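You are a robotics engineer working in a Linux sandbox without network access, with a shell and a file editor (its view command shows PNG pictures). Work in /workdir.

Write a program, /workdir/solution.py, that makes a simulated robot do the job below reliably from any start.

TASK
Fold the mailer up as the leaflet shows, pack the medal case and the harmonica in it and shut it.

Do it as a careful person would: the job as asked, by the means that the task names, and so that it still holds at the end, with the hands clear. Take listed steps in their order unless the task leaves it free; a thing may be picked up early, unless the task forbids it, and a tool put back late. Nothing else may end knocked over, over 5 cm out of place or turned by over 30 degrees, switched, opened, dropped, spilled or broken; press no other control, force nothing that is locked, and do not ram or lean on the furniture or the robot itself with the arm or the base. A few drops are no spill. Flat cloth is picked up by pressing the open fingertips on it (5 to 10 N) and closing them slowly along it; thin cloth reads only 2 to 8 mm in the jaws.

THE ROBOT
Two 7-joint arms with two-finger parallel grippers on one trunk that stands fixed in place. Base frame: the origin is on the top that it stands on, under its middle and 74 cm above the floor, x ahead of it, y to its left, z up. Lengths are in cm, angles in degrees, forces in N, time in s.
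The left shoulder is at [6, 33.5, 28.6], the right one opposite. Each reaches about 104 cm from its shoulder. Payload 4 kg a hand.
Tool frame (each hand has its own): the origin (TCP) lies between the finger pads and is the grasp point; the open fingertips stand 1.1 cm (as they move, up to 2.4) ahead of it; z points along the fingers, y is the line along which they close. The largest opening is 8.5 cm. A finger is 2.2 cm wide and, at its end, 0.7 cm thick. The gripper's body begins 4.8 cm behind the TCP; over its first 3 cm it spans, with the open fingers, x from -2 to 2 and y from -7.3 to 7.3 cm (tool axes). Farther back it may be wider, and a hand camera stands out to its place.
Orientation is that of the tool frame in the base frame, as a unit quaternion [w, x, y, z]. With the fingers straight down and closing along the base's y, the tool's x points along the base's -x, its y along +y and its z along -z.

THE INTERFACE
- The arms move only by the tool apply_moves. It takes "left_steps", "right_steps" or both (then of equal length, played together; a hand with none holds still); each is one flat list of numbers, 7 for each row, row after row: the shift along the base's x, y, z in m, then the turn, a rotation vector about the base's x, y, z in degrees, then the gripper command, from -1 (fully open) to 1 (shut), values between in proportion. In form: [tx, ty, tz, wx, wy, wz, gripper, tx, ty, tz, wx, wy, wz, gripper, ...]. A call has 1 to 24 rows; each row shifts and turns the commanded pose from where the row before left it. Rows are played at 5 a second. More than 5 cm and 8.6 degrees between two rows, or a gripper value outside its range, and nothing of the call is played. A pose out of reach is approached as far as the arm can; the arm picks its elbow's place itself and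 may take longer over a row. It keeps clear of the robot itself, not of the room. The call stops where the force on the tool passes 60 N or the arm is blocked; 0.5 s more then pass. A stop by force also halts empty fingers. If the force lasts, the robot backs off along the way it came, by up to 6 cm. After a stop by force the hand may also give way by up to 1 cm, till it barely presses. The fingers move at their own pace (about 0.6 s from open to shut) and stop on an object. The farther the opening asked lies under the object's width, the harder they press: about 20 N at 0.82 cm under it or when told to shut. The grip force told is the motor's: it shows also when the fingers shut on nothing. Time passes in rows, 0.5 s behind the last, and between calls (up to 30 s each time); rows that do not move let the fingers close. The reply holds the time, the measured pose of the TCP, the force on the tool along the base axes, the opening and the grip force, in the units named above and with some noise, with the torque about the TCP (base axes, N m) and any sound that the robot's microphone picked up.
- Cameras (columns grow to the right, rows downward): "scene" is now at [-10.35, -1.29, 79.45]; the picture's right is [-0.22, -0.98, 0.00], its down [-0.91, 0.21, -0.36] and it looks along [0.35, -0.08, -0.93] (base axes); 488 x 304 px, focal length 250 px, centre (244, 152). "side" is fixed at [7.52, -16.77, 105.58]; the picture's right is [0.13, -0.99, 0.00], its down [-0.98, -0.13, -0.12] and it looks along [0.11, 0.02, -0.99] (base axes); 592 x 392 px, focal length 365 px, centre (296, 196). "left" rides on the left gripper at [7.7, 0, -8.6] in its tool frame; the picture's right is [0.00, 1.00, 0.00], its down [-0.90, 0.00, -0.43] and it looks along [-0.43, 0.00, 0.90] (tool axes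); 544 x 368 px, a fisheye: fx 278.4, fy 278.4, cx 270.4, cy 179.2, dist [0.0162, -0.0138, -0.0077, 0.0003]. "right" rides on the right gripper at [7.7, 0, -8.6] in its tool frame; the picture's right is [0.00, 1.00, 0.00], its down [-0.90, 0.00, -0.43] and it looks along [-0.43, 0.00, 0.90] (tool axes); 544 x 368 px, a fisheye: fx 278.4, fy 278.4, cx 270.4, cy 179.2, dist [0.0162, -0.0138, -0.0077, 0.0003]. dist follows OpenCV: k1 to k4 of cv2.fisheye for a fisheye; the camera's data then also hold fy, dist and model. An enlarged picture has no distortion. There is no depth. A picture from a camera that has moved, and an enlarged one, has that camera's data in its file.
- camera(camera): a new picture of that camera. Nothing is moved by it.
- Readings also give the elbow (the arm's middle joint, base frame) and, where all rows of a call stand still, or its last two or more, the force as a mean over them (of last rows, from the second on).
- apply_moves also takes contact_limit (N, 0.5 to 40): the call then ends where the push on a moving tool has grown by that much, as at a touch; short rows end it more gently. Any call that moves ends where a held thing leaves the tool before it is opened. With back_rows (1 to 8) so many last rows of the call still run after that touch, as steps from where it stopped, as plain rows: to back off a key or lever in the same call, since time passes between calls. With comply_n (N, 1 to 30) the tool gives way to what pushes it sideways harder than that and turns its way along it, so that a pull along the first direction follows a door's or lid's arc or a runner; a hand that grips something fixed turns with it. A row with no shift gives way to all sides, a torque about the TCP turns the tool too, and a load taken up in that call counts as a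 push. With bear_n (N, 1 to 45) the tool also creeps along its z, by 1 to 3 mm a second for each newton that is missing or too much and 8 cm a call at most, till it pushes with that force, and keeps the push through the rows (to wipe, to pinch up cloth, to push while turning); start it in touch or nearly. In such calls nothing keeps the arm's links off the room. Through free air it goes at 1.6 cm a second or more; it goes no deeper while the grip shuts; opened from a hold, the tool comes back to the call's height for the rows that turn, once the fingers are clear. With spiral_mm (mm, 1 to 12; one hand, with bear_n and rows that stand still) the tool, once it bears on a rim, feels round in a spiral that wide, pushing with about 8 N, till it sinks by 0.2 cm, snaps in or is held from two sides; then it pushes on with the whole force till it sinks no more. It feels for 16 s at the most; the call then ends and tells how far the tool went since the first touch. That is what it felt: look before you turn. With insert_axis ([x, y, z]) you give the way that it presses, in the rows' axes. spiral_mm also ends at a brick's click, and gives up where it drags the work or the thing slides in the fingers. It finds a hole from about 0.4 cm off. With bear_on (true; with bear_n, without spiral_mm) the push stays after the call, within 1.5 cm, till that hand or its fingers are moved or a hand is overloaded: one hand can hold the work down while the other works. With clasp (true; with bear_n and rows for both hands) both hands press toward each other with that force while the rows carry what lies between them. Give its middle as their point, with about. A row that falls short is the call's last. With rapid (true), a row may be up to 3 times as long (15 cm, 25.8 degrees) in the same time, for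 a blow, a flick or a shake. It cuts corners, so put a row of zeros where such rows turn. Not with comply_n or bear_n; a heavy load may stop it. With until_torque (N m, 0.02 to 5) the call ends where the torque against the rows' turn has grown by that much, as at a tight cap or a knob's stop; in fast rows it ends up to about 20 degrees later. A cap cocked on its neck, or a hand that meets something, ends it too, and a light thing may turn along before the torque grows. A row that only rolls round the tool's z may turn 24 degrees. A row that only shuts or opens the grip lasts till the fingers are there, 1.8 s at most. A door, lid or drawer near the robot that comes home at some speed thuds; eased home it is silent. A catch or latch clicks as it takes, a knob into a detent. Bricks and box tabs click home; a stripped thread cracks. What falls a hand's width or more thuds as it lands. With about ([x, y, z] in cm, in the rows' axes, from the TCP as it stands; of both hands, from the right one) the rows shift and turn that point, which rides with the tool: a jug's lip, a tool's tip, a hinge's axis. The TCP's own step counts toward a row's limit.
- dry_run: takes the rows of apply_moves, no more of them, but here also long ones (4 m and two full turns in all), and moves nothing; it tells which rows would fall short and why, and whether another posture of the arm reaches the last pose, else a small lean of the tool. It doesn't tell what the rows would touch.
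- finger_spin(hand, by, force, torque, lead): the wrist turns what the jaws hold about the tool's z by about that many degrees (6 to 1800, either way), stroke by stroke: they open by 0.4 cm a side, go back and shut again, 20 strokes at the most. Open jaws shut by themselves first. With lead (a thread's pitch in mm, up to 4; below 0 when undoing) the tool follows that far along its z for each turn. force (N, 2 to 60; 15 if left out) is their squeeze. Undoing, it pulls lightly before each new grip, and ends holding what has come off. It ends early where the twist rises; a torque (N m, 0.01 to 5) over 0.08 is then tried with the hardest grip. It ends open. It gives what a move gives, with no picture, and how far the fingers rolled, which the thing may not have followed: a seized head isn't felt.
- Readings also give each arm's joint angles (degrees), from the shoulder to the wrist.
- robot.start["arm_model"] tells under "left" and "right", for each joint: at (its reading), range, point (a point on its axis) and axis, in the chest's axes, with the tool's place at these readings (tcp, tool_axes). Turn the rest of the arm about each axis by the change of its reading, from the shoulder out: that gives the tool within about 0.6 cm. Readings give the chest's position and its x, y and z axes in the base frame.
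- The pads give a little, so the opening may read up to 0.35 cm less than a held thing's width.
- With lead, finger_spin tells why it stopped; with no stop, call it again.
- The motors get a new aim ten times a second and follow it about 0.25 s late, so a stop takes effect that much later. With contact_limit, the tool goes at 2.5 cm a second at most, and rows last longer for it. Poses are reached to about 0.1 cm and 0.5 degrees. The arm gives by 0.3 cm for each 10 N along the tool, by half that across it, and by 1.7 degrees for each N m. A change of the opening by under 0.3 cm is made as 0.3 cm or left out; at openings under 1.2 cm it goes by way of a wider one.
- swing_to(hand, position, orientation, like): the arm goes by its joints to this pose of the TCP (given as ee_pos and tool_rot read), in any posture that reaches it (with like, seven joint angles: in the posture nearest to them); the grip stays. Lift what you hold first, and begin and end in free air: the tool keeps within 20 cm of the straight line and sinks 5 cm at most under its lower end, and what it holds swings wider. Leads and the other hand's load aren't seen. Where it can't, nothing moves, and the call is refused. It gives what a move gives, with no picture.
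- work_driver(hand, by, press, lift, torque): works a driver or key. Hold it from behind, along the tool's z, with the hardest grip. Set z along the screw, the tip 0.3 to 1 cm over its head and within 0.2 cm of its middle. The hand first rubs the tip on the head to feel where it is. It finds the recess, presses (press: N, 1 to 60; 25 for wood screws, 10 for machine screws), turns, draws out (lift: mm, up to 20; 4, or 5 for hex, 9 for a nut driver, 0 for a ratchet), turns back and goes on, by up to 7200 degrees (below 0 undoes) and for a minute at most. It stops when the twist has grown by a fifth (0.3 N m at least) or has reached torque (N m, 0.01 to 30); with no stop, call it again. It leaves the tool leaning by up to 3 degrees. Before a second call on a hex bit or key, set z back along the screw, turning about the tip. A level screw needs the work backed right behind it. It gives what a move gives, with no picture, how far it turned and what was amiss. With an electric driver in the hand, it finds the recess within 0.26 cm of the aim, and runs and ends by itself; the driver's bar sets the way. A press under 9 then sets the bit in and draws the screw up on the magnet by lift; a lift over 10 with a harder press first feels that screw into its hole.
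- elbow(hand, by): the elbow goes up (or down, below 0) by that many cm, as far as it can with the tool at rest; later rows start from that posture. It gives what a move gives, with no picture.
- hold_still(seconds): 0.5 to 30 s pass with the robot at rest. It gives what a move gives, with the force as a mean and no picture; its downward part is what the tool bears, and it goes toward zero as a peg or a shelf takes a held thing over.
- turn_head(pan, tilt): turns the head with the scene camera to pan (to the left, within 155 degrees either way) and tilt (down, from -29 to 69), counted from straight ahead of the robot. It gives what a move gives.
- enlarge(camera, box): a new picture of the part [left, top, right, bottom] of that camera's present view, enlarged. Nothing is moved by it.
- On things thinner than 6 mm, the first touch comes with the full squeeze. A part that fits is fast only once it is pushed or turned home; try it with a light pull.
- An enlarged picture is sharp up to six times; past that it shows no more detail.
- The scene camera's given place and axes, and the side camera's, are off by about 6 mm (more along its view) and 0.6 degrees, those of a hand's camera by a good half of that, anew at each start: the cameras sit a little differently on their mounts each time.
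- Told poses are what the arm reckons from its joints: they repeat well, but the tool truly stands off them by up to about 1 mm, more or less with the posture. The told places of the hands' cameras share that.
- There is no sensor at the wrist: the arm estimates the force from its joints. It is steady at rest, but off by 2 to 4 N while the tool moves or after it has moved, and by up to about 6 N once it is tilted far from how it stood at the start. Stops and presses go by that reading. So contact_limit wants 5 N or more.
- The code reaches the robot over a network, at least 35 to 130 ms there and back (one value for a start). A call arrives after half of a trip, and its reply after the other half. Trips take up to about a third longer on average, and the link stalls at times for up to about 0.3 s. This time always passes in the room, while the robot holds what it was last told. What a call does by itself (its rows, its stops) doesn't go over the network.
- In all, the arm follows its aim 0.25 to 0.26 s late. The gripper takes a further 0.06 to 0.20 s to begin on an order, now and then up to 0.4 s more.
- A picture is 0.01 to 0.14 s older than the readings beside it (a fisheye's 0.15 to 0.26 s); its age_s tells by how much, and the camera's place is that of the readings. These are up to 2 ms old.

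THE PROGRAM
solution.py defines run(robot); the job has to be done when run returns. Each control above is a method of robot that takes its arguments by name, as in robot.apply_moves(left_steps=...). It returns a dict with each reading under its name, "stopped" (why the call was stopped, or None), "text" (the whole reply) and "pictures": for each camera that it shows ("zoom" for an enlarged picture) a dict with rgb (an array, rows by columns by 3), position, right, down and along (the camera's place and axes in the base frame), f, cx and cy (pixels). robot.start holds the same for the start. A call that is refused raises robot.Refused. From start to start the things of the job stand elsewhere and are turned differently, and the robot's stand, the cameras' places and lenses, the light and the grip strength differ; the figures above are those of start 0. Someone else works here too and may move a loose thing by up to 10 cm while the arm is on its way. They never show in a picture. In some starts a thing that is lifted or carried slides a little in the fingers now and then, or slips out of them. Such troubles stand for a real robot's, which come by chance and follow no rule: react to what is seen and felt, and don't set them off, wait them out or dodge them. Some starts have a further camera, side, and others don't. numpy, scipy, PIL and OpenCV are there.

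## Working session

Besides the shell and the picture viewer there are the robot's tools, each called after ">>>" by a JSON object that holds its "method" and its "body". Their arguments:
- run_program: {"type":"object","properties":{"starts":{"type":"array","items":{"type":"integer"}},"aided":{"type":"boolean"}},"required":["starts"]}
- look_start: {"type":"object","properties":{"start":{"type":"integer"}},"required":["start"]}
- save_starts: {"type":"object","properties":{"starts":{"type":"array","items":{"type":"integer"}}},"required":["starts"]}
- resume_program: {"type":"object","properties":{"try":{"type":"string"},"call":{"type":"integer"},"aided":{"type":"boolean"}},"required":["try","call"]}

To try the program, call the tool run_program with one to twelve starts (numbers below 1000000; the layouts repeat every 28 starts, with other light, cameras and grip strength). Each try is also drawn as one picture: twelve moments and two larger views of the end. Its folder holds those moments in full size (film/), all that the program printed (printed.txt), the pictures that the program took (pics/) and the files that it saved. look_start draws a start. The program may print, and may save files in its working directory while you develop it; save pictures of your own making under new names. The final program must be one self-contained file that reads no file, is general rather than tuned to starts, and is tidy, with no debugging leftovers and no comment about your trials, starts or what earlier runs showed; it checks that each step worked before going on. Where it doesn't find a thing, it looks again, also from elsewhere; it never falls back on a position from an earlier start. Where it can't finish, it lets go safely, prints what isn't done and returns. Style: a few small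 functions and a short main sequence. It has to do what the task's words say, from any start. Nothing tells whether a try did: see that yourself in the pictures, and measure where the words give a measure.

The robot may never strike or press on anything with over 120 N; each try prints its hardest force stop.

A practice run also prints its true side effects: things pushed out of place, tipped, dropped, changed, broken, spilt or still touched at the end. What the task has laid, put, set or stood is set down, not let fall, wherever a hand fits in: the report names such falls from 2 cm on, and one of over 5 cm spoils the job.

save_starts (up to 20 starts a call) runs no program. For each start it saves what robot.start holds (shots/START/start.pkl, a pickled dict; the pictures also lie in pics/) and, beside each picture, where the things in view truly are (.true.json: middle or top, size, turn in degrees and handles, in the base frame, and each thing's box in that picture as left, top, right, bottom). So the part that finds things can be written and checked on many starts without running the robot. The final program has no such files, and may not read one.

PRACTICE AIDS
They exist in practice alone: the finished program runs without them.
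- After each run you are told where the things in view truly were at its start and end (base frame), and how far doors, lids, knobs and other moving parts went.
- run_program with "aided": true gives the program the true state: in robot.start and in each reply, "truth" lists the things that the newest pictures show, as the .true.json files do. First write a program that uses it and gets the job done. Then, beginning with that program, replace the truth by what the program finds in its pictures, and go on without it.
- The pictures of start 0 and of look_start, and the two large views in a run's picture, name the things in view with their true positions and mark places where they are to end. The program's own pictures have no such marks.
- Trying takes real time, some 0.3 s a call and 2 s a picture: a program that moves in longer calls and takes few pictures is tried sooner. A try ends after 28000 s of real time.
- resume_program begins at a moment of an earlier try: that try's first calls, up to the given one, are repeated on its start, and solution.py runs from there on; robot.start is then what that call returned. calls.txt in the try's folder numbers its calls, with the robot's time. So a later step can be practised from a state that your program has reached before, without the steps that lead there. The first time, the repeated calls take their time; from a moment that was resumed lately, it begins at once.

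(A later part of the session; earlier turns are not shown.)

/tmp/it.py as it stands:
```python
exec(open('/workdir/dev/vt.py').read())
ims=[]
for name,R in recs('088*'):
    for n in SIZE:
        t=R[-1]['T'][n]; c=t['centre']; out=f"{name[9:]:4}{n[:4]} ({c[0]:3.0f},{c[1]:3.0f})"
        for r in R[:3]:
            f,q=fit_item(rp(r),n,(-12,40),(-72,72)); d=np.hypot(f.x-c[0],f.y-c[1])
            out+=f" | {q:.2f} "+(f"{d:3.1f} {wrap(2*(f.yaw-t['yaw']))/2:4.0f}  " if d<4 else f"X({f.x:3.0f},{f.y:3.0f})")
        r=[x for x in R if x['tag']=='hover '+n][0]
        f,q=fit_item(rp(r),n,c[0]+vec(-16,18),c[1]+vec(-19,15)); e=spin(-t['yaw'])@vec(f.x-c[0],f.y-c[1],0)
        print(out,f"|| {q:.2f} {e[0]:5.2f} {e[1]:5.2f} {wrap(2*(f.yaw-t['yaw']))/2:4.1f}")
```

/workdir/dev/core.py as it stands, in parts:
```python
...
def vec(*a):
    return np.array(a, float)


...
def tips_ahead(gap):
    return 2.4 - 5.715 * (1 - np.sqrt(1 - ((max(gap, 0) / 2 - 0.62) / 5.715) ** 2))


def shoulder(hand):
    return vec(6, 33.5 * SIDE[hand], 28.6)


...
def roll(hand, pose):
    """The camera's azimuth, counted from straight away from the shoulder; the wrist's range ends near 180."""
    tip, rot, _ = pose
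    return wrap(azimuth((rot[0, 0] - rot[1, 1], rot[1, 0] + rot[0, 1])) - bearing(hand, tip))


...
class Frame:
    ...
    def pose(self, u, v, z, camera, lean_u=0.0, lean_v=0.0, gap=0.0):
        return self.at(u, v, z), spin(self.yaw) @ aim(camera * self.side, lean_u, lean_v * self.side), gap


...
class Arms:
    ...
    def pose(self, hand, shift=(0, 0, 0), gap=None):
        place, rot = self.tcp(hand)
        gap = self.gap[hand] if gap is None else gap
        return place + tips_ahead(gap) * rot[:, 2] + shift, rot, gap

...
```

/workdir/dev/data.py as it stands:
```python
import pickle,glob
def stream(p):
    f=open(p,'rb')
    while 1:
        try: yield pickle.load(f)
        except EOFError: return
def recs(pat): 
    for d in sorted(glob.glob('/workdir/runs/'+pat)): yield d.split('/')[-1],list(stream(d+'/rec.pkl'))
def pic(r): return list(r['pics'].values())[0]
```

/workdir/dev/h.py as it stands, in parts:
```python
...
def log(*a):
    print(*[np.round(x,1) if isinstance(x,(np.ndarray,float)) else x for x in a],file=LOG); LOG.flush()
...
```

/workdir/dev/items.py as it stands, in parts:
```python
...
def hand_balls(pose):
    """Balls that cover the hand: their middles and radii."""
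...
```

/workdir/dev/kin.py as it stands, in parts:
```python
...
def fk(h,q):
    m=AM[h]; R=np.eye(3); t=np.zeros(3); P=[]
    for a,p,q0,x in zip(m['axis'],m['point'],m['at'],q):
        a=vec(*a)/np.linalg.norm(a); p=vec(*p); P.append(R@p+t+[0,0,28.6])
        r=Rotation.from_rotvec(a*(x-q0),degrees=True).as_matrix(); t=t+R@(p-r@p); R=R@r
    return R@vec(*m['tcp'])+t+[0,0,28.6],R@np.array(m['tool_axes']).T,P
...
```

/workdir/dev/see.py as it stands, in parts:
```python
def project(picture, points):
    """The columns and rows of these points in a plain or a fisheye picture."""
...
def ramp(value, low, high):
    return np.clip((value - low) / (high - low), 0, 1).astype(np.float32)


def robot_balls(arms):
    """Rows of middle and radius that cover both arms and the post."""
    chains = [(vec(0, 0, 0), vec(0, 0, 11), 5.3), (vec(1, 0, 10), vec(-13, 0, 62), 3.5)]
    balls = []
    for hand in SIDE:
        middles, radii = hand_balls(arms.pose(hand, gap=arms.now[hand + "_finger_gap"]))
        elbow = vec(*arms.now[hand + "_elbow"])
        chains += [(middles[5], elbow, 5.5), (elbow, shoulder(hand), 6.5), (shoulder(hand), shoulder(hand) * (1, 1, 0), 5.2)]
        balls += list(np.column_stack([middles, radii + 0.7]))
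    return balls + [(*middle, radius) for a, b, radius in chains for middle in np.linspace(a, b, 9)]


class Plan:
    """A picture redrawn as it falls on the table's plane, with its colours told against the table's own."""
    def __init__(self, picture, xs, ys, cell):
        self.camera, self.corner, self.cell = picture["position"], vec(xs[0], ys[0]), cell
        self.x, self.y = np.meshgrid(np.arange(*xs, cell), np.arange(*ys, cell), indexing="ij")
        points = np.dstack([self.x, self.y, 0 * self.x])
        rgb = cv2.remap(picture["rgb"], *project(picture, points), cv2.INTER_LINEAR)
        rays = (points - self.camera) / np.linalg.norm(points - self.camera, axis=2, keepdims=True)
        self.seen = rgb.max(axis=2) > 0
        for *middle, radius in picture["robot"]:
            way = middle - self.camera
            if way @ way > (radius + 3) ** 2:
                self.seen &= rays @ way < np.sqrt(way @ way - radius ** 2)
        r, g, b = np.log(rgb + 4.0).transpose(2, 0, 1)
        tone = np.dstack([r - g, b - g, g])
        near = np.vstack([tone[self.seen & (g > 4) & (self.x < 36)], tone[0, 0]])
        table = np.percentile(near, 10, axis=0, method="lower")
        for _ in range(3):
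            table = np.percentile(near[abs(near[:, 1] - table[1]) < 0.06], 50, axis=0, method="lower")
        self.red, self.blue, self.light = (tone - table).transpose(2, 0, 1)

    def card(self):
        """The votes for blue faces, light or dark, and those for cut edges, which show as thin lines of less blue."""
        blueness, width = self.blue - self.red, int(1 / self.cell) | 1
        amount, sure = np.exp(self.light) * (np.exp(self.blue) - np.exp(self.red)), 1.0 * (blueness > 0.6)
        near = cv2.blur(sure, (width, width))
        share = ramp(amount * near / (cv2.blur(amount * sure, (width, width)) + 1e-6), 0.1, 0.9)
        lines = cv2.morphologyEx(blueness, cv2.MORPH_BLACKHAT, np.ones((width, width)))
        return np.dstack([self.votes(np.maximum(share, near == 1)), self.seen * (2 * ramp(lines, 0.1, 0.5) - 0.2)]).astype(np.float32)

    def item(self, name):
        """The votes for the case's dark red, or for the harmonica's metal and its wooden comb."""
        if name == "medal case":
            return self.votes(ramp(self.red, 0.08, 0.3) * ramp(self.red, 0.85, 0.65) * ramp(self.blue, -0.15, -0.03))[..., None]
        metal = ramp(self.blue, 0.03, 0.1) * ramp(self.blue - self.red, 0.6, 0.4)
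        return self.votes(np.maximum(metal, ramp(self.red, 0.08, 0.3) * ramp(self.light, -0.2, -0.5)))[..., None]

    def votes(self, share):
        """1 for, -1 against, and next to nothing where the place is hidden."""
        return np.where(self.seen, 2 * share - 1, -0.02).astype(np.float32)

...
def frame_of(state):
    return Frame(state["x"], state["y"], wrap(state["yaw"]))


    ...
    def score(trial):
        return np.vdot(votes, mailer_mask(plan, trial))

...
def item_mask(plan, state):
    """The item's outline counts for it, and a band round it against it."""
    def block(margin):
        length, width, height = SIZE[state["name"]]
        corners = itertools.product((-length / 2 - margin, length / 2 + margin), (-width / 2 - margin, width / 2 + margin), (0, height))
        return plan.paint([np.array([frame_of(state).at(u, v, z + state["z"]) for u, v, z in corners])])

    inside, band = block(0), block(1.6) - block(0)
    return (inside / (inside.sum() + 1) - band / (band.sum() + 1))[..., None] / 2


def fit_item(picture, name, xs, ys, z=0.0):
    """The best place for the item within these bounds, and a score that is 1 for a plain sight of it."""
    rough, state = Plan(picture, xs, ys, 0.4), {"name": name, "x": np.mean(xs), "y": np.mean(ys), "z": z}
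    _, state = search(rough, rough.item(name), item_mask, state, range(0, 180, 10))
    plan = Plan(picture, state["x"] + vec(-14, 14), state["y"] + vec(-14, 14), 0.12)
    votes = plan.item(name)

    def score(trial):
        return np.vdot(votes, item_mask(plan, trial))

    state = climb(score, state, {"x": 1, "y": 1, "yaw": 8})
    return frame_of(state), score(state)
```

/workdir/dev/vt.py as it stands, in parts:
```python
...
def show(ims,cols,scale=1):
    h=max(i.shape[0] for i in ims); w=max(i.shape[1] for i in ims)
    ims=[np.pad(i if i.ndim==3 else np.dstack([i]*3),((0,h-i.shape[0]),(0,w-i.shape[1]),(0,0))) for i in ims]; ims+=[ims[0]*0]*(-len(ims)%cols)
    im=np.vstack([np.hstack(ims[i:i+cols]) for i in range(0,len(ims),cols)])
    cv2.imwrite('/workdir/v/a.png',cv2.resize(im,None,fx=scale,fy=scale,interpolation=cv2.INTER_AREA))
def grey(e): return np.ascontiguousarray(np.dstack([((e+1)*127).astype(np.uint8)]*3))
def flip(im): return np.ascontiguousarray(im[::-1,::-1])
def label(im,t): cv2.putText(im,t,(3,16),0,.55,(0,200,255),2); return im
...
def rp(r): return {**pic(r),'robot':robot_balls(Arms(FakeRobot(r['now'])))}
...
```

View /workdir/v/a.png

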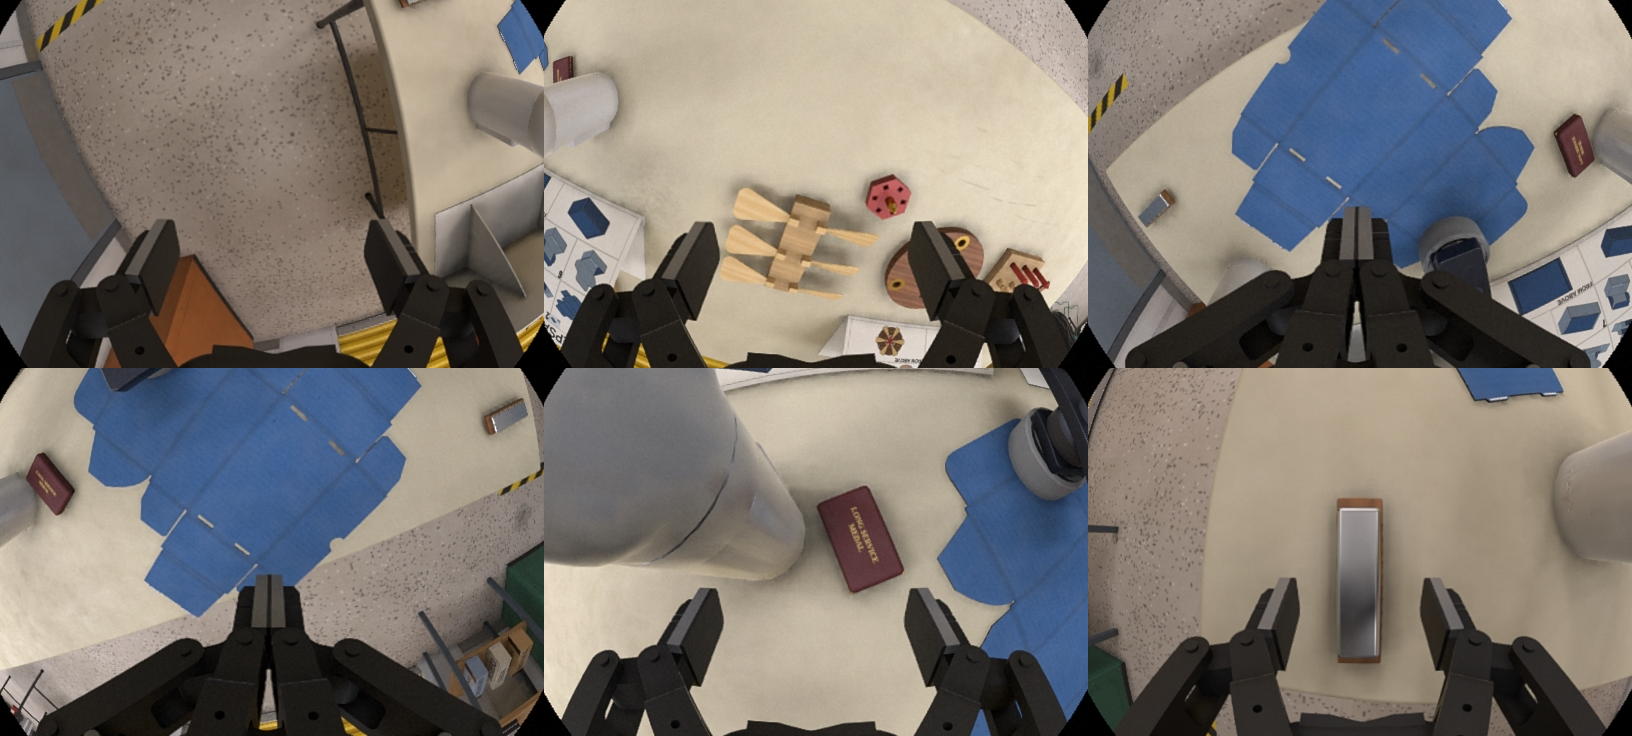

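```bash
cd /workdir
cp /tmp/ip.py /tmp/it.py dev/ ; cat > /tmp/m.py <<'E'
exec(open('/workdir/dev/vt.py').read())
import json
seen={}
for i in (0,13):
    for t in json.load(open(f'shots/{i}/pics/000_side.true.json')).get('things',[]) if isinstance(json.load(open(f'shots/{i}/pics/000_side.true.json')),dict) else json.load(open(f'shots/{i}/pics/000_side.true.json')):
        if not t['name'].startswith('mailer') or 'leaf' in t['name']: print(i,t['name'],t.get('centre'),t.get('size'),t.get('foot_top_z'))
ims=[]
for name,R in list(recs('088*')):
    row=[]
    for r in R[:3]:
        P=Plan(rp(r),(-35,60),(-80,80),.5)
        bl=lambda a:cv2.blur(a,(5,5))
        rough=np.sqrt(bl((P.light-bl(P.light))**2))
        im=np.dstack([ramp(bl(P.blue),-.05,.1),ramp(rough,0,.1),ramp(bl(P.red),-.05,.1)])*255*P.seen[...,None]
        row.append(flip(im.astype(np.uint8)))
    ims+=[label(row[0],name[9:]),*row[1:]]
show(ims,6,.85)
E
python /tmp/m.py
```

```text
0 medal case [20.3, -32.7, 1.0] [8.8, 5.2, 1.9] [0.0, 1.9]
0 harmonica [0.8, 17.5, 1.0] [10.2, 2.7, 1.9] [0.0, 1.9]
13 medal case [16.2, 8.4, 1.0] [8.8, 5.2, 1.9] [0.0, 1.9]
13 harmonica [17.9, -37.8, 1.0] [10.2, 2.7, 1.9] [0.0, 1.9]
13 dock leaflet [46.9, -40.0, 13.3] [42.0, 19.3, 26.5] [0.0, 26.5]
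13 desktop drive [69.0, -51.0, 8.4] [10.2, 2.6, 14.7] [1.0, 15.7]
13 desktop drive [69.0, -44.0, 8.4] [10.2, 2.6, 14.7] [1.0, 15.7]
13 mailer leaflet [41.8, 13.1, 13.3] [42.0, 19.3, 26.5] [0.0, 26.5]
13 drive holder [69.0, -47.5, 1.5] [13.0, 13.0, 3.0] [0.0, 3.0]
13 laptop drive [66.0, 6.0, 6.0] [7.0, 1.0, 10.0] [1.0, 11.0]
13 laptop drive [66.0, 12.0, 6.0] [7.0, 1.0, 10.0] [1.0, 11.0]/tmp/m.py:13: RuntimeWarning: invalid value encountered in sqrt
  rough=np.sqrt(bl((P.light-bl(P.light))**2))
/tmp/m.py:15: RuntimeWarning: invalid value encountered in cast
  row.append(flip(im.astype(np.uint8)))
```

View /workdir/v/a.png

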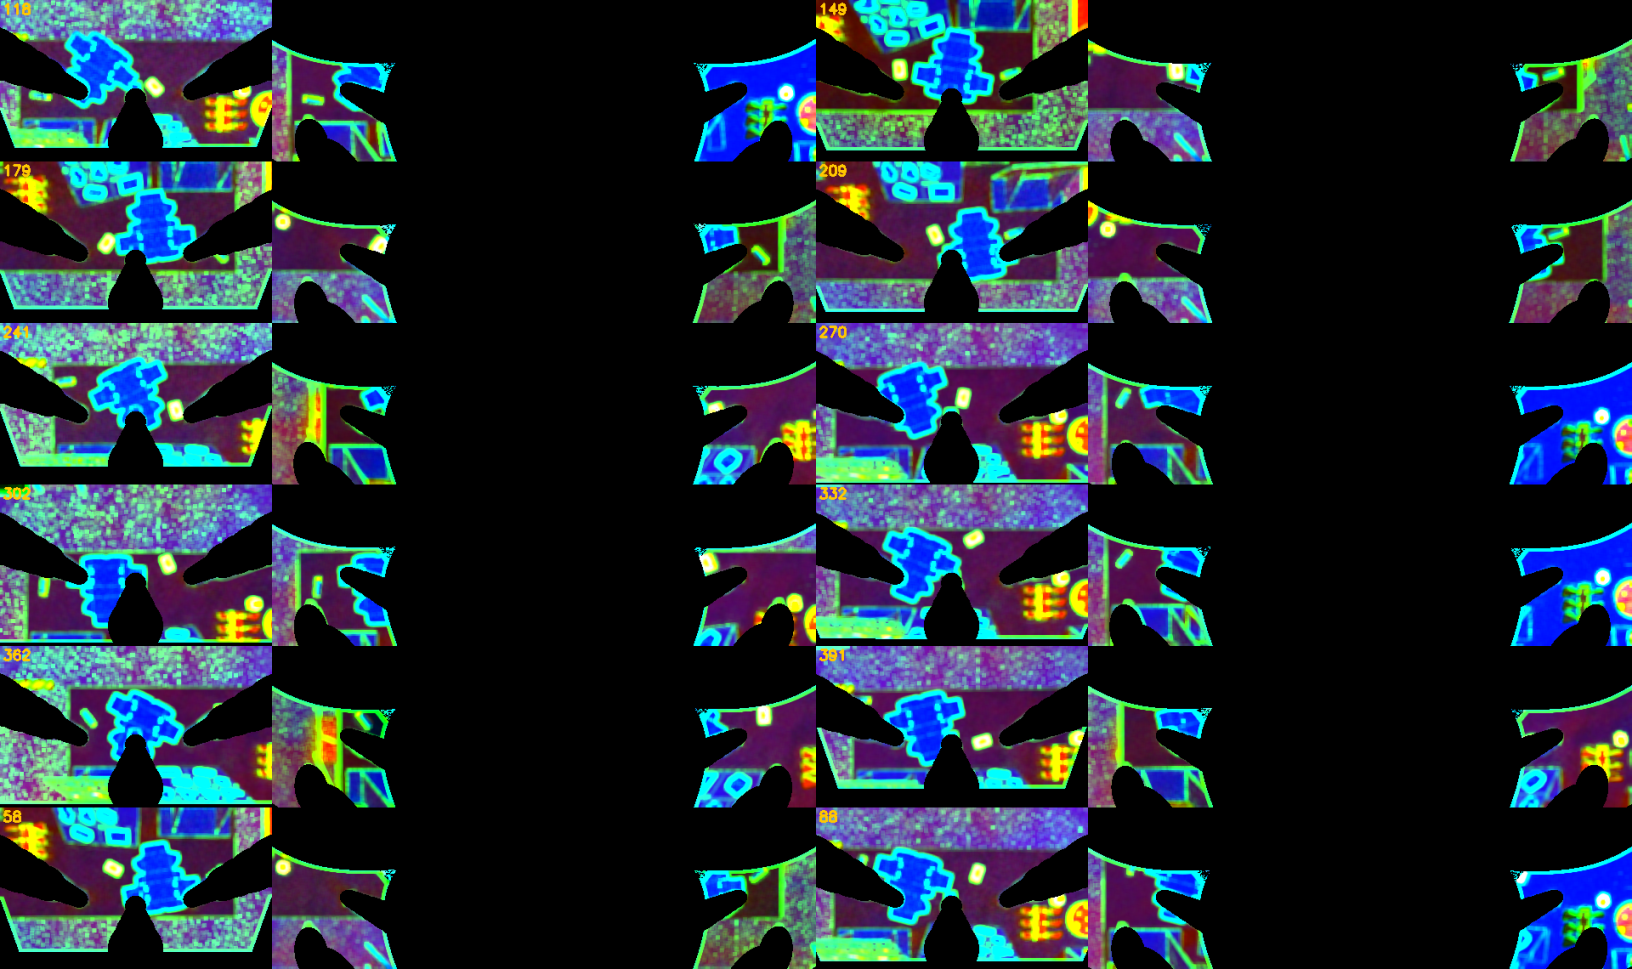

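```bash
cd /workdir && python - <<'E'
s=open('dev/see.py').read()
a=s.index('        r, g, b = np.log'); b=s.index('    def card(self)')
s=s[:a]+'''        r, g, b = np.log(rgb + 4.0).transpose(2, 0, 1)
        self.grain = self.blur(abs(g - self.blur(g, 2.5)), 2.5)
        tone, lit = np.dstack([r - g, b - g, g]), self.seen & (g > 4) & (self.x < 36)
        lit[0, 0] = True
        smooth = tone[lit & (self.grain <= np.median(self.grain[lit]))]
        table = np.percentile(smooth, 15, axis=0, method="lower")
        for _ in range(3):
            table = np.percentile(smooth[abs(smooth[:, 1] - table[1]) < 0.04], 50, axis=0, method="lower")
        self.red, self.blue, self.light = (tone - table).transpose(2, 0, 1)

    def blur(self, values, width):
        return cv2.blur(values * 1.0, [int(width / self.cell) | 1] * 2)

    def table(self):
        """Where the bare table is seen."""
        return self.seen & (self.grain < 0.035) & (np.hypot(self.blur(self.red, 1.5), self.blur(self.blue, 1.5)) < 0.06)

'''+s[b:]
a=s.index('    def card(self)'); b=s.index('    def item(self')
s=s[:a]+'''    def card(self):
        """The votes for blue faces, light or dark, and those for cut edges, which show as thin lines of less blue."""
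        blueness = self.blue - self.red
        amount, sure = np.exp(self.light) * (np.exp(self.blue) - np.exp(self.red)), blueness > 0.6
        share = ramp(amount * self.blur(sure, 1) / (self.blur(amount * sure, 1) + 1e-6), 0.1, 0.9)
        lines = cv2.morphologyEx(blueness, cv2.MORPH_BLACKHAT, np.ones([int(1 / self.cell) | 1] * 2))
        faces = self.votes(np.maximum(share, self.blur(sure, 1) > 0.99))
        return np.dstack([faces, self.seen * (2 * ramp(lines, 0.1, 0.5) - 0.2)]).astype(np.float32)

'''+s[b:]
a=s.index('    def item(self'); b=s.index('    def votes(')
s=s[:a]+'''    def item(self, name):
        """The votes for the case's dark red, or for the harmonica's metal and its wooden comb."""
        reddish, warm = ramp(self.red, 0.08, 0.3), ramp(self.blue, -0.03, -0.15)
        if name == "medal case":
            return self.votes(reddish * (1 - warm) * ramp(self.red, 0.85, 0.65))[..., None]
        metal = ramp(self.blue, 0.03, 0.1) * ramp(self.blue - self.red, 0.6, 0.4) * (1 - reddish)
        return self.votes(np.maximum(metal, reddish * warm * ramp(self.light, -0.2, -0.5)))[..., None]

'''+s[b:]
s=s.replace("    return frame_of(state), score(state)\n","""    mask = item_mask(plan, state)
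    return frame_of(state), 2 * min(np.vdot(votes, mask.clip(0, 1)), np.vdot(votes, mask.clip(-1, 0)))
""")
open('dev/see.py','w').write(s)
E
cat > /tmp/m.py <<'E'
exec(open('/workdir/dev/vt.py').read())
ims=[]
for name,R in list(recs('088*')):
    Ps=[Plan(rp(r),(-35,60),(-80,80),.5) for r in R[:3]]
    ims.append(label(flip(np.dstack([P.table()*255 for P in Ps]).astype(np.uint8)),name[9:]))
show(ims,4)
E
python /tmp/m.py; python /tmp/it.py
```

```text
118 meda (  7,-11) | 0.57 1.0    0   | -0.09 X(  7, 37) | -0.09 X(  7,-37) || 0.61  0.45 -0.02  0.0
118 harm (  2, 56) | 0.30 1.5   -4   | 0.31 0.3   -3   | -0.92 X( -6,-76) || 0.48 -0.92 -0.09  0.0
149 meda ( 18, 29) | 0.55 0.7    3   | 0.52 0.3    2   | -0.10 X(  7,-37) || 0.55 -0.08 -0.04  1.2
149 harm ( 17,-35) | 0.45 0.9    2   | -0.19 X(  7, 37) | 0.51 0.1   -2   || 0.45 -0.43 -0.30  1.5
179 meda ( 11, 17) | 0.57 0.4   -1   | 0.50 1.5   -9   | -0.09 X(  7,-37) || 0.80 -0.11  0.18  0.5
179 harm (  5,-48) | 0.03 X(  9, -2) | -0.07 X(  5, 37) | 0.36 0.4    1   || 0.65  0.52 -0.03  1.0
209 meda ( 16,  8) | 0.52 1.1    0   | -0.09 X(  7, 37) | -0.09 X(  7,-37) || 0.62  0.81 -0.05  1.0
209 harm ( 18,-38) | 0.56 0.9   -1   | -0.19 X(  7, 37) | 0.53 0.2   -1   || 0.57 -0.97 -0.19 -1.0
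241 meda (  8,-23) | 0.61 0.5    0   | -0.10 X(  7, 37) | 0.22 0.2    4   || 0.80 -0.13  0.26  0.5
241 harm ( 25, 41) | 0.21 1.3   -1   | -0.19 X(  7, 37) | -0.19 X(  7,-37) || 0.68  0.50 -0.07  0.0
270 meda ( 16, -7) | 0.52 1.2   -0   | -0.10 X(  7, 37) | -0.09 X(  7,-37) || 0.66  0.22  0.52  1.4
270 harm ( 16, 59) | -0.98 X( 32, 19) | 0.57 0.3    2   | -0.19 X(  7,-38) || 0.64  0.75 -0.00 -0.5
302 meda ( 14,-18) | 0.56 1.0    1   | -0.09 X(  7, 37) | 0.48 0.7    5   || 0.72  0.16 -0.10  0.0
302 harm ( -0, 54) | 0.14 1.0   -1   | 0.32 0.6    3   | -0.18 X(  8,-37) || 0.42  0.50 -0.27 -0.0
332 meda ( 29,-12) | 0.42 1.9    4   | -0.09 X(  7, 37) | -0.09 X(  7,-37) || 0.80 -0.51 -0.08  0.0
332 harm ( 16, 59) | 0.01 X(  3, 29) | 0.55 0.8    1   | -0.19 X(  7,-37) || 0.56  0.39 -0.35 -1.0
362 meda ( 19,-50) | -0.11 X(  5, 31) | -0.10 X(  7, 37) | 0.69 0.3    0   || 0.78 -0.23  0.04  0.5
362 harm ( 17, 27) | 0.62 0.8   -0   | 0.24 0.6    8   | -0.18 X(  6,-38) || 0.57  0.74  0.21 -1.5
391 meda (  4,-18) | 0.59 0.8    1   | -0.09 X(  7, 37) | -0.09 X(  7,-37) || 0.82  0.02  0.00  0.0
391 harm ( 29, 53) | 0.08 1.8    0   | -0.19 X(  8, 38) | 0.17 X( -0,-33) || 0.56  0.52 -0.08  0.0
58  meda ( 23, 13) | 0.51 0.4   -2   | -0.10 X(  7, 37) | -0.09 X(  7,-37) || 0.56  0.57 -0.20 -2.0
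58  harm ( 21,-47) | -0.03 X(  8, -3) | -0.18 X(  7, 37) | 0.38 0.3   -2   || 0.65  0.51 -0.16 -0.5
88  meda ( 20,-16) | 0.52 0.8   -2   | -0.09 X(  7, 37) | -0.10 X(  7,-37) || 0.72  0.23  0.51  0.5
88  harm ( 25, 52) | 0.19 X(  9,  2) | -0.15 X(  8, 38) | -0.06 X(  5,-37) || 0.65  0.37  0.83 -2.0
```

View /workdir/v/a.png

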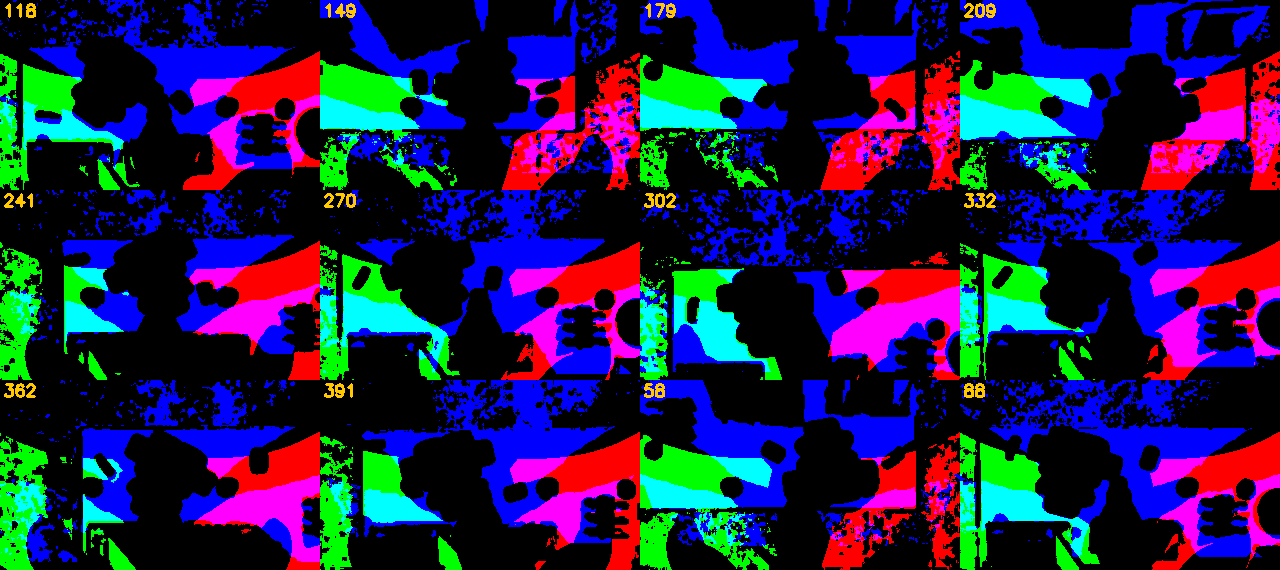

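```bash
cd /workdir && cat > /tmp/m.py <<'E'
exec(open('/workdir/dev/vt.py').read())
ims=[]
D=dict(recs('088*'))
for name,i in((118,0),(118,1),(241,0),(302,0),(302,1),(179,2),(58,2),(149,2),(302,7),(149,7),(391,0),(362,0)):
    R=D[f'088_start{name}']; r=R[i]; c=R[-1]['T']['harmonica']['centre']; p=rp(r)
    P=Plan(p,c[0]+vec(-14,14),c[1]+vec(-14,14),.12); k=slice(40,-40)
    ims+=[label(flip(cv2.remap(p['rgb'],*project(p,np.dstack([P.x,P.y,0*P.x])),cv2.INTER_CUBIC)[k,k,::-1]),f'{name} {i}'),flip(grey(P.item('harmonica')[k,k,0])),flip(grey(np.clip(P.blue[k,k]*5,-1,1))),flip(grey(np.clip(P.red[k,k]*5,-1,1))),flip(grey(np.clip(P.light[k,k],-1,1)))]
show(ims,10)
E
python /tmp/m.py
```

```text
(no output)
```

View /workdir/v/a.png

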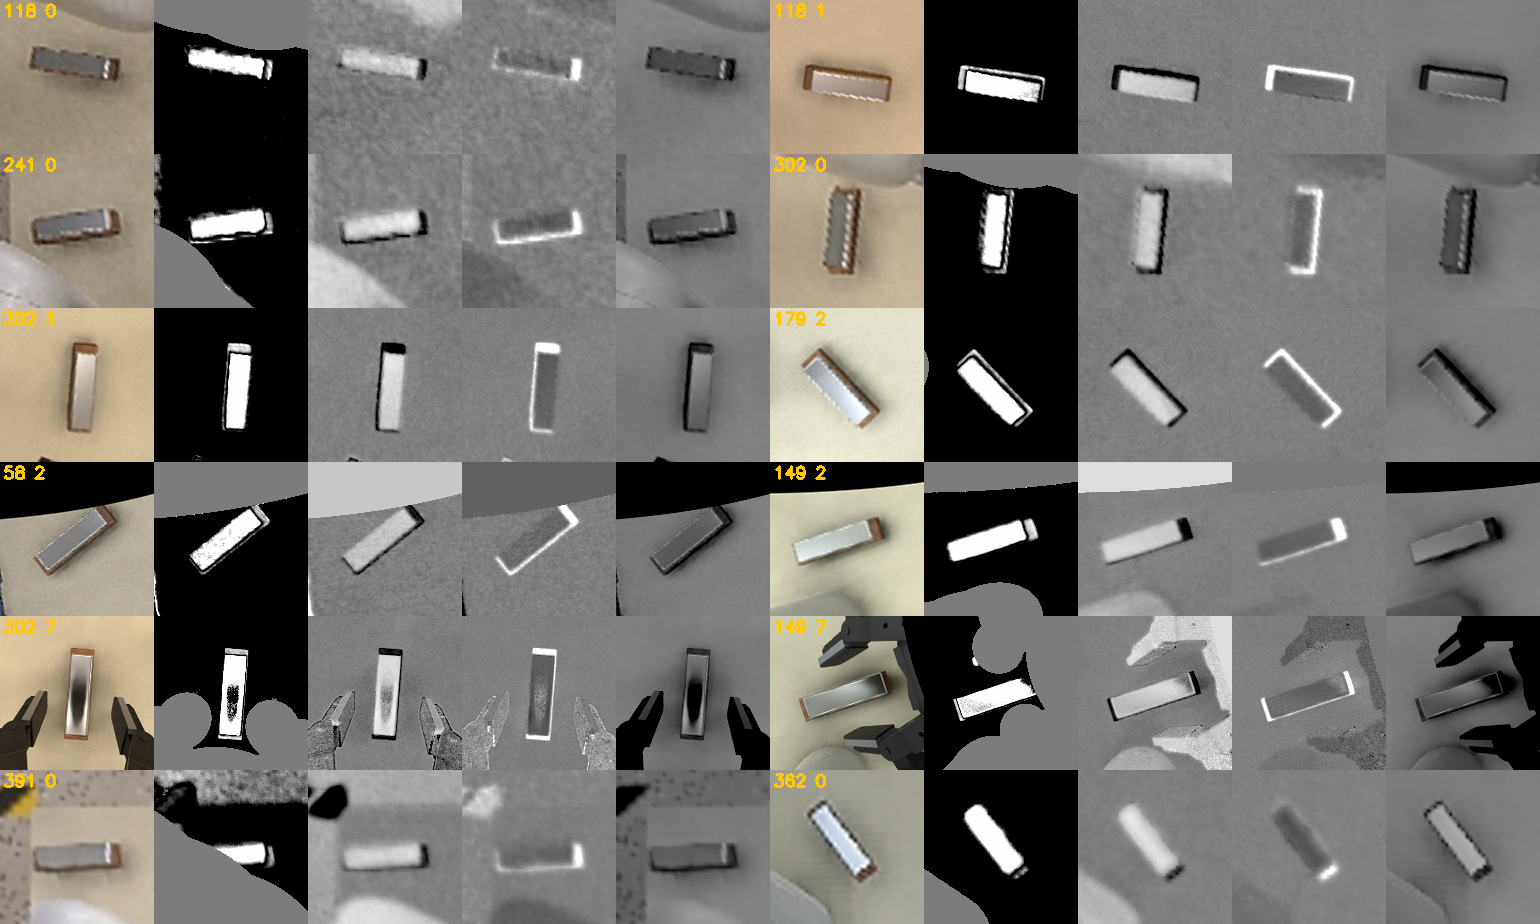

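```bash
cd /workdir && python - <<'E'
s=open('dev/see.py').read()
a=s.index('    def item(self'); b=s.index('    def votes(')
s=s[:a]+'''    def item(self, name):
        """The votes for the case's dark red, or for the harmonica's metal and its wooden comb."""
        reddish, warm = ramp(self.red, 0.08, 0.3), ramp(self.blue, -0.03, -0.15)
        if name == "medal case":
            share = reddish * (1 - warm) * ramp(self.red, 0.85, 0.65)
        else:
            metal = np.maximum(ramp(self.blue, 0.03, 0.1), ramp(self.light, -0.9, -1.2)) * ramp(self.blue - self.red, 0.6, 0.4) * (1 - reddish)
            share = np.maximum(self.tidy(metal, cv2.MORPH_OPEN), reddish * warm * ramp(self.light, -0.2, -0.4))
        return self.votes(self.tidy(share, cv2.MORPH_CLOSE))[..., None]

'''+s[b:]
s=s.replace("lines = cv2.morphologyEx(blueness, cv2.MORPH_BLACKHAT, np.ones([int(1 / self.cell) | 1] * 2))","lines = self.tidy(blueness, cv2.MORPH_BLACKHAT)")
s=s.replace("    def table(self):","""    def tidy(self, values, how, width=1.0):
        return cv2.morphologyEx(values, how, np.ones([int(width / self.cell) | 1] * 2))

    def table(self):""")
open('dev/see.py','w').write(s)
E
python /tmp/it.py | grep -v meda
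```

```text
118 harm (  2, 56) | 0.28 1.7   -4   | 0.50 0.3   -3   | -0.97 X( -6,-76) || 0.46 -0.90 -0.08  1.0
149 harm ( 17,-35) | 0.46 0.9    2   | -0.19 X(  7, 37) | 0.54 0.1   -4   || 0.40 -0.64 -0.36  1.0
179 harm (  5,-48) | 0.02 X(  9, -1) | 0.09 X( 19, 13) | 0.52 0.4    1   || 0.65  0.06 -0.03  1.0
209 harm ( 18,-38) | 0.59 1.0   -3   | -0.19 X(  7, 37) | 0.56 0.2   -2   || 0.64 -0.40 -0.02  0.5
241 harm ( 25, 41) | 0.34 1.0   -1   | -0.61 X( -2, 54) | -0.19 X(  7,-37) || 0.74  0.50 -0.07  0.0
270 harm ( 16, 59) | -0.11 X( -1,-68) | 0.57 0.2    1   | -0.97 X( -6,-76) || 0.63  0.75 -0.00 -0.5
302 harm ( -0, 54) | 0.32 1.1   -2   | 0.42 0.6    3   | -0.18 X(  8,-37) || 0.72  0.50 -0.33  0.0
332 harm ( 16, 59) | 0.02 X(  3, 29) | 0.53 0.8    0   | -0.19 X(  7,-37) || 0.51  0.88 -0.44  0.5
362 harm ( 17, 27) | 0.62 0.8   -0   | 0.28 0.5    8   | -0.19 X(  7,-38) || 0.59  0.39  0.20 -1.0
391 harm ( 29, 53) | 0.10 1.7   -1   | -0.20 X(  7, 37) | -0.10 X(  5,-37) || 0.57  0.52 -0.08  0.0
58  harm ( 21,-47) | 0.15 X(  6,  2) | -0.18 X(  7, 37) | 0.42 0.5    1   || 0.70  0.42 -0.17 -0.5
88  harm ( 25, 52) | 0.09 X(  8, -1) | -0.15 X(  7, 37) | -0.16 X(  6,-37) || 0.70  0.28  0.72  0.4
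```

```bash
cd /workdir && mkdir -p dev_old2 && cp dev/*.py dev_old2/ && python - <<'E'
s=open('dev/see.py').read()
s=s.replace("(vec(1, 0, 10), vec(-13, 0, 62), 3.5)","(vec(2.5, 0, 15), vec(-13, 0, 62), 3.7)")
s=s.replace("(-width / 2 - margin, width / 2 + margin), (0, height))","(-width / 2 - margin, width / 2 + margin), (0.2, height - 0.2))").replace("inside, band = block(0), block(1.6) - block(0)","inside, band = block(-0.1), block(1.6) - block(-0.1)")
open('dev/see.py','w').write(s)
E
python /tmp/it.py | grep -v meda; cat > /tmp/m.py <<'E'
exec(open('/workdir/dev/vt.py').read()); exec(open('/workdir/dev/kin.py').read())
p,R,P=fk('right',np.array([-13,22,-40,136,2,59,144.])); pose=(p+tips_ahead(8.2)*R[:,2],R,8.2)
m,r=hand_balls(pose); print(np.round(pose[0],1),roll('right',pose))
print(np.round(np.c_[m,r,np.linalg.norm(m-shoulder('right'),axis=1)-r,np.hypot(*(m-shoulder('right'))[:,:2].T)-r],1))
E
python /tmp/m.py
```

```text
118 harm (  2, 56) | 0.43 1.5   -3   | 0.69 0.4    0   | -0.96 X( -6,-77) || 0.63 -0.58 -0.09  1.0
149 harm ( 17,-35) | 0.62 0.6    1   | -0.19 X(  7, 38) | 0.72 0.1   -2   || 0.50 -1.00 -0.30  0.5
179 harm (  5,-48) | 0.10 0.5   -1   | 0.08 X( 19, 13) | 0.72 0.4   -0   || 0.73  0.52 -0.03  0.5
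209 harm ( 18,-38) | 0.67 0.9   -2   | -0.18 X(  7, 38) | 0.74 0.4   -0   || 0.76 -0.61 -0.12 -0.6
241 harm ( 25, 41) | 0.51 1.0    1   | -0.60 X( -2, 54) | -0.17 X(  7,-37) || 0.76  0.32 -0.05 -0.0
270 harm ( 16, 59) | -0.14 X( -2,-69) | 0.73 0.2    1   | -0.97 X( -6,-75) || 0.76  0.62 -0.01  0.0
302 harm ( -0, 54) | 0.53 0.9   -1   | 0.61 0.6    0   | -0.18 X(  7,-38) || 0.76  0.29 -0.29  0.5
332 harm ( 16, 59) | 0.06 X(  4, 28) | 0.71 0.7    1   | -0.94 X( -6,-75) || 0.65  0.80 -0.35  0.5
362 harm ( 17, 27) | 0.72 0.4   -1   | 0.48 0.4    6   | -0.18 X(  7,-38) || 0.58  0.38  0.21 -0.5
391 harm ( 29, 53) | 0.16 1.6   -2   | -0.18 X(  7, 38) | -0.07 X(  6,-37) || 0.70  0.28 -0.06 -0.5
58  harm ( 21,-47) | -0.25 X( 38,  4) | -0.18 X(  7, 38) | 0.54 0.4    1   || 0.86  0.27 -0.05 -1.0
88  harm ( 25, 52) | -0.13 X( -8,-70) | 0.30 0.7   -3   | -0.96 X( -6,-76) || 0.83  0.39  0.76 -0.0
[ 12.7 -26.6  14. ] 128.26168868399884
[[ 13.4 -24.9  28.4   2.6   8.7   8.7]
 [ 22.2 -26.1  22.6   2.6  16.2  15.2]
 [ 18.2 -25.9  22.3   3.8  11.9  10.6]
 [ 22.1 -25.4  28.1   4.3  13.7  13.7]
 [ 26.6 -24.9  34.8   4.6  18.5  17.7]
 [ 31.  -24.4  41.4   4.6  24.9  22. ]
 [ 14.2 -22.   15.3   1.2  18.1  12.9]
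 [ 15.8 -20.7  17.5   1.8  17.8  14.3]
 [ 17.8 -20.8  20.6   2.1  17.   15.2]
 [ 19.3 -22.2  32.2   2.4  15.4  15. ]
 [ 13.6 -30.8  16.4   1.2  13.5   6.9]
 [ 15.1 -31.8  18.9   1.8  11.7   7.5]
 [ 17.2 -31.1  21.9   2.1  11.2   9.3]
 [ 18.9 -27.2  32.8   2.4  12.6  12. ]]
```

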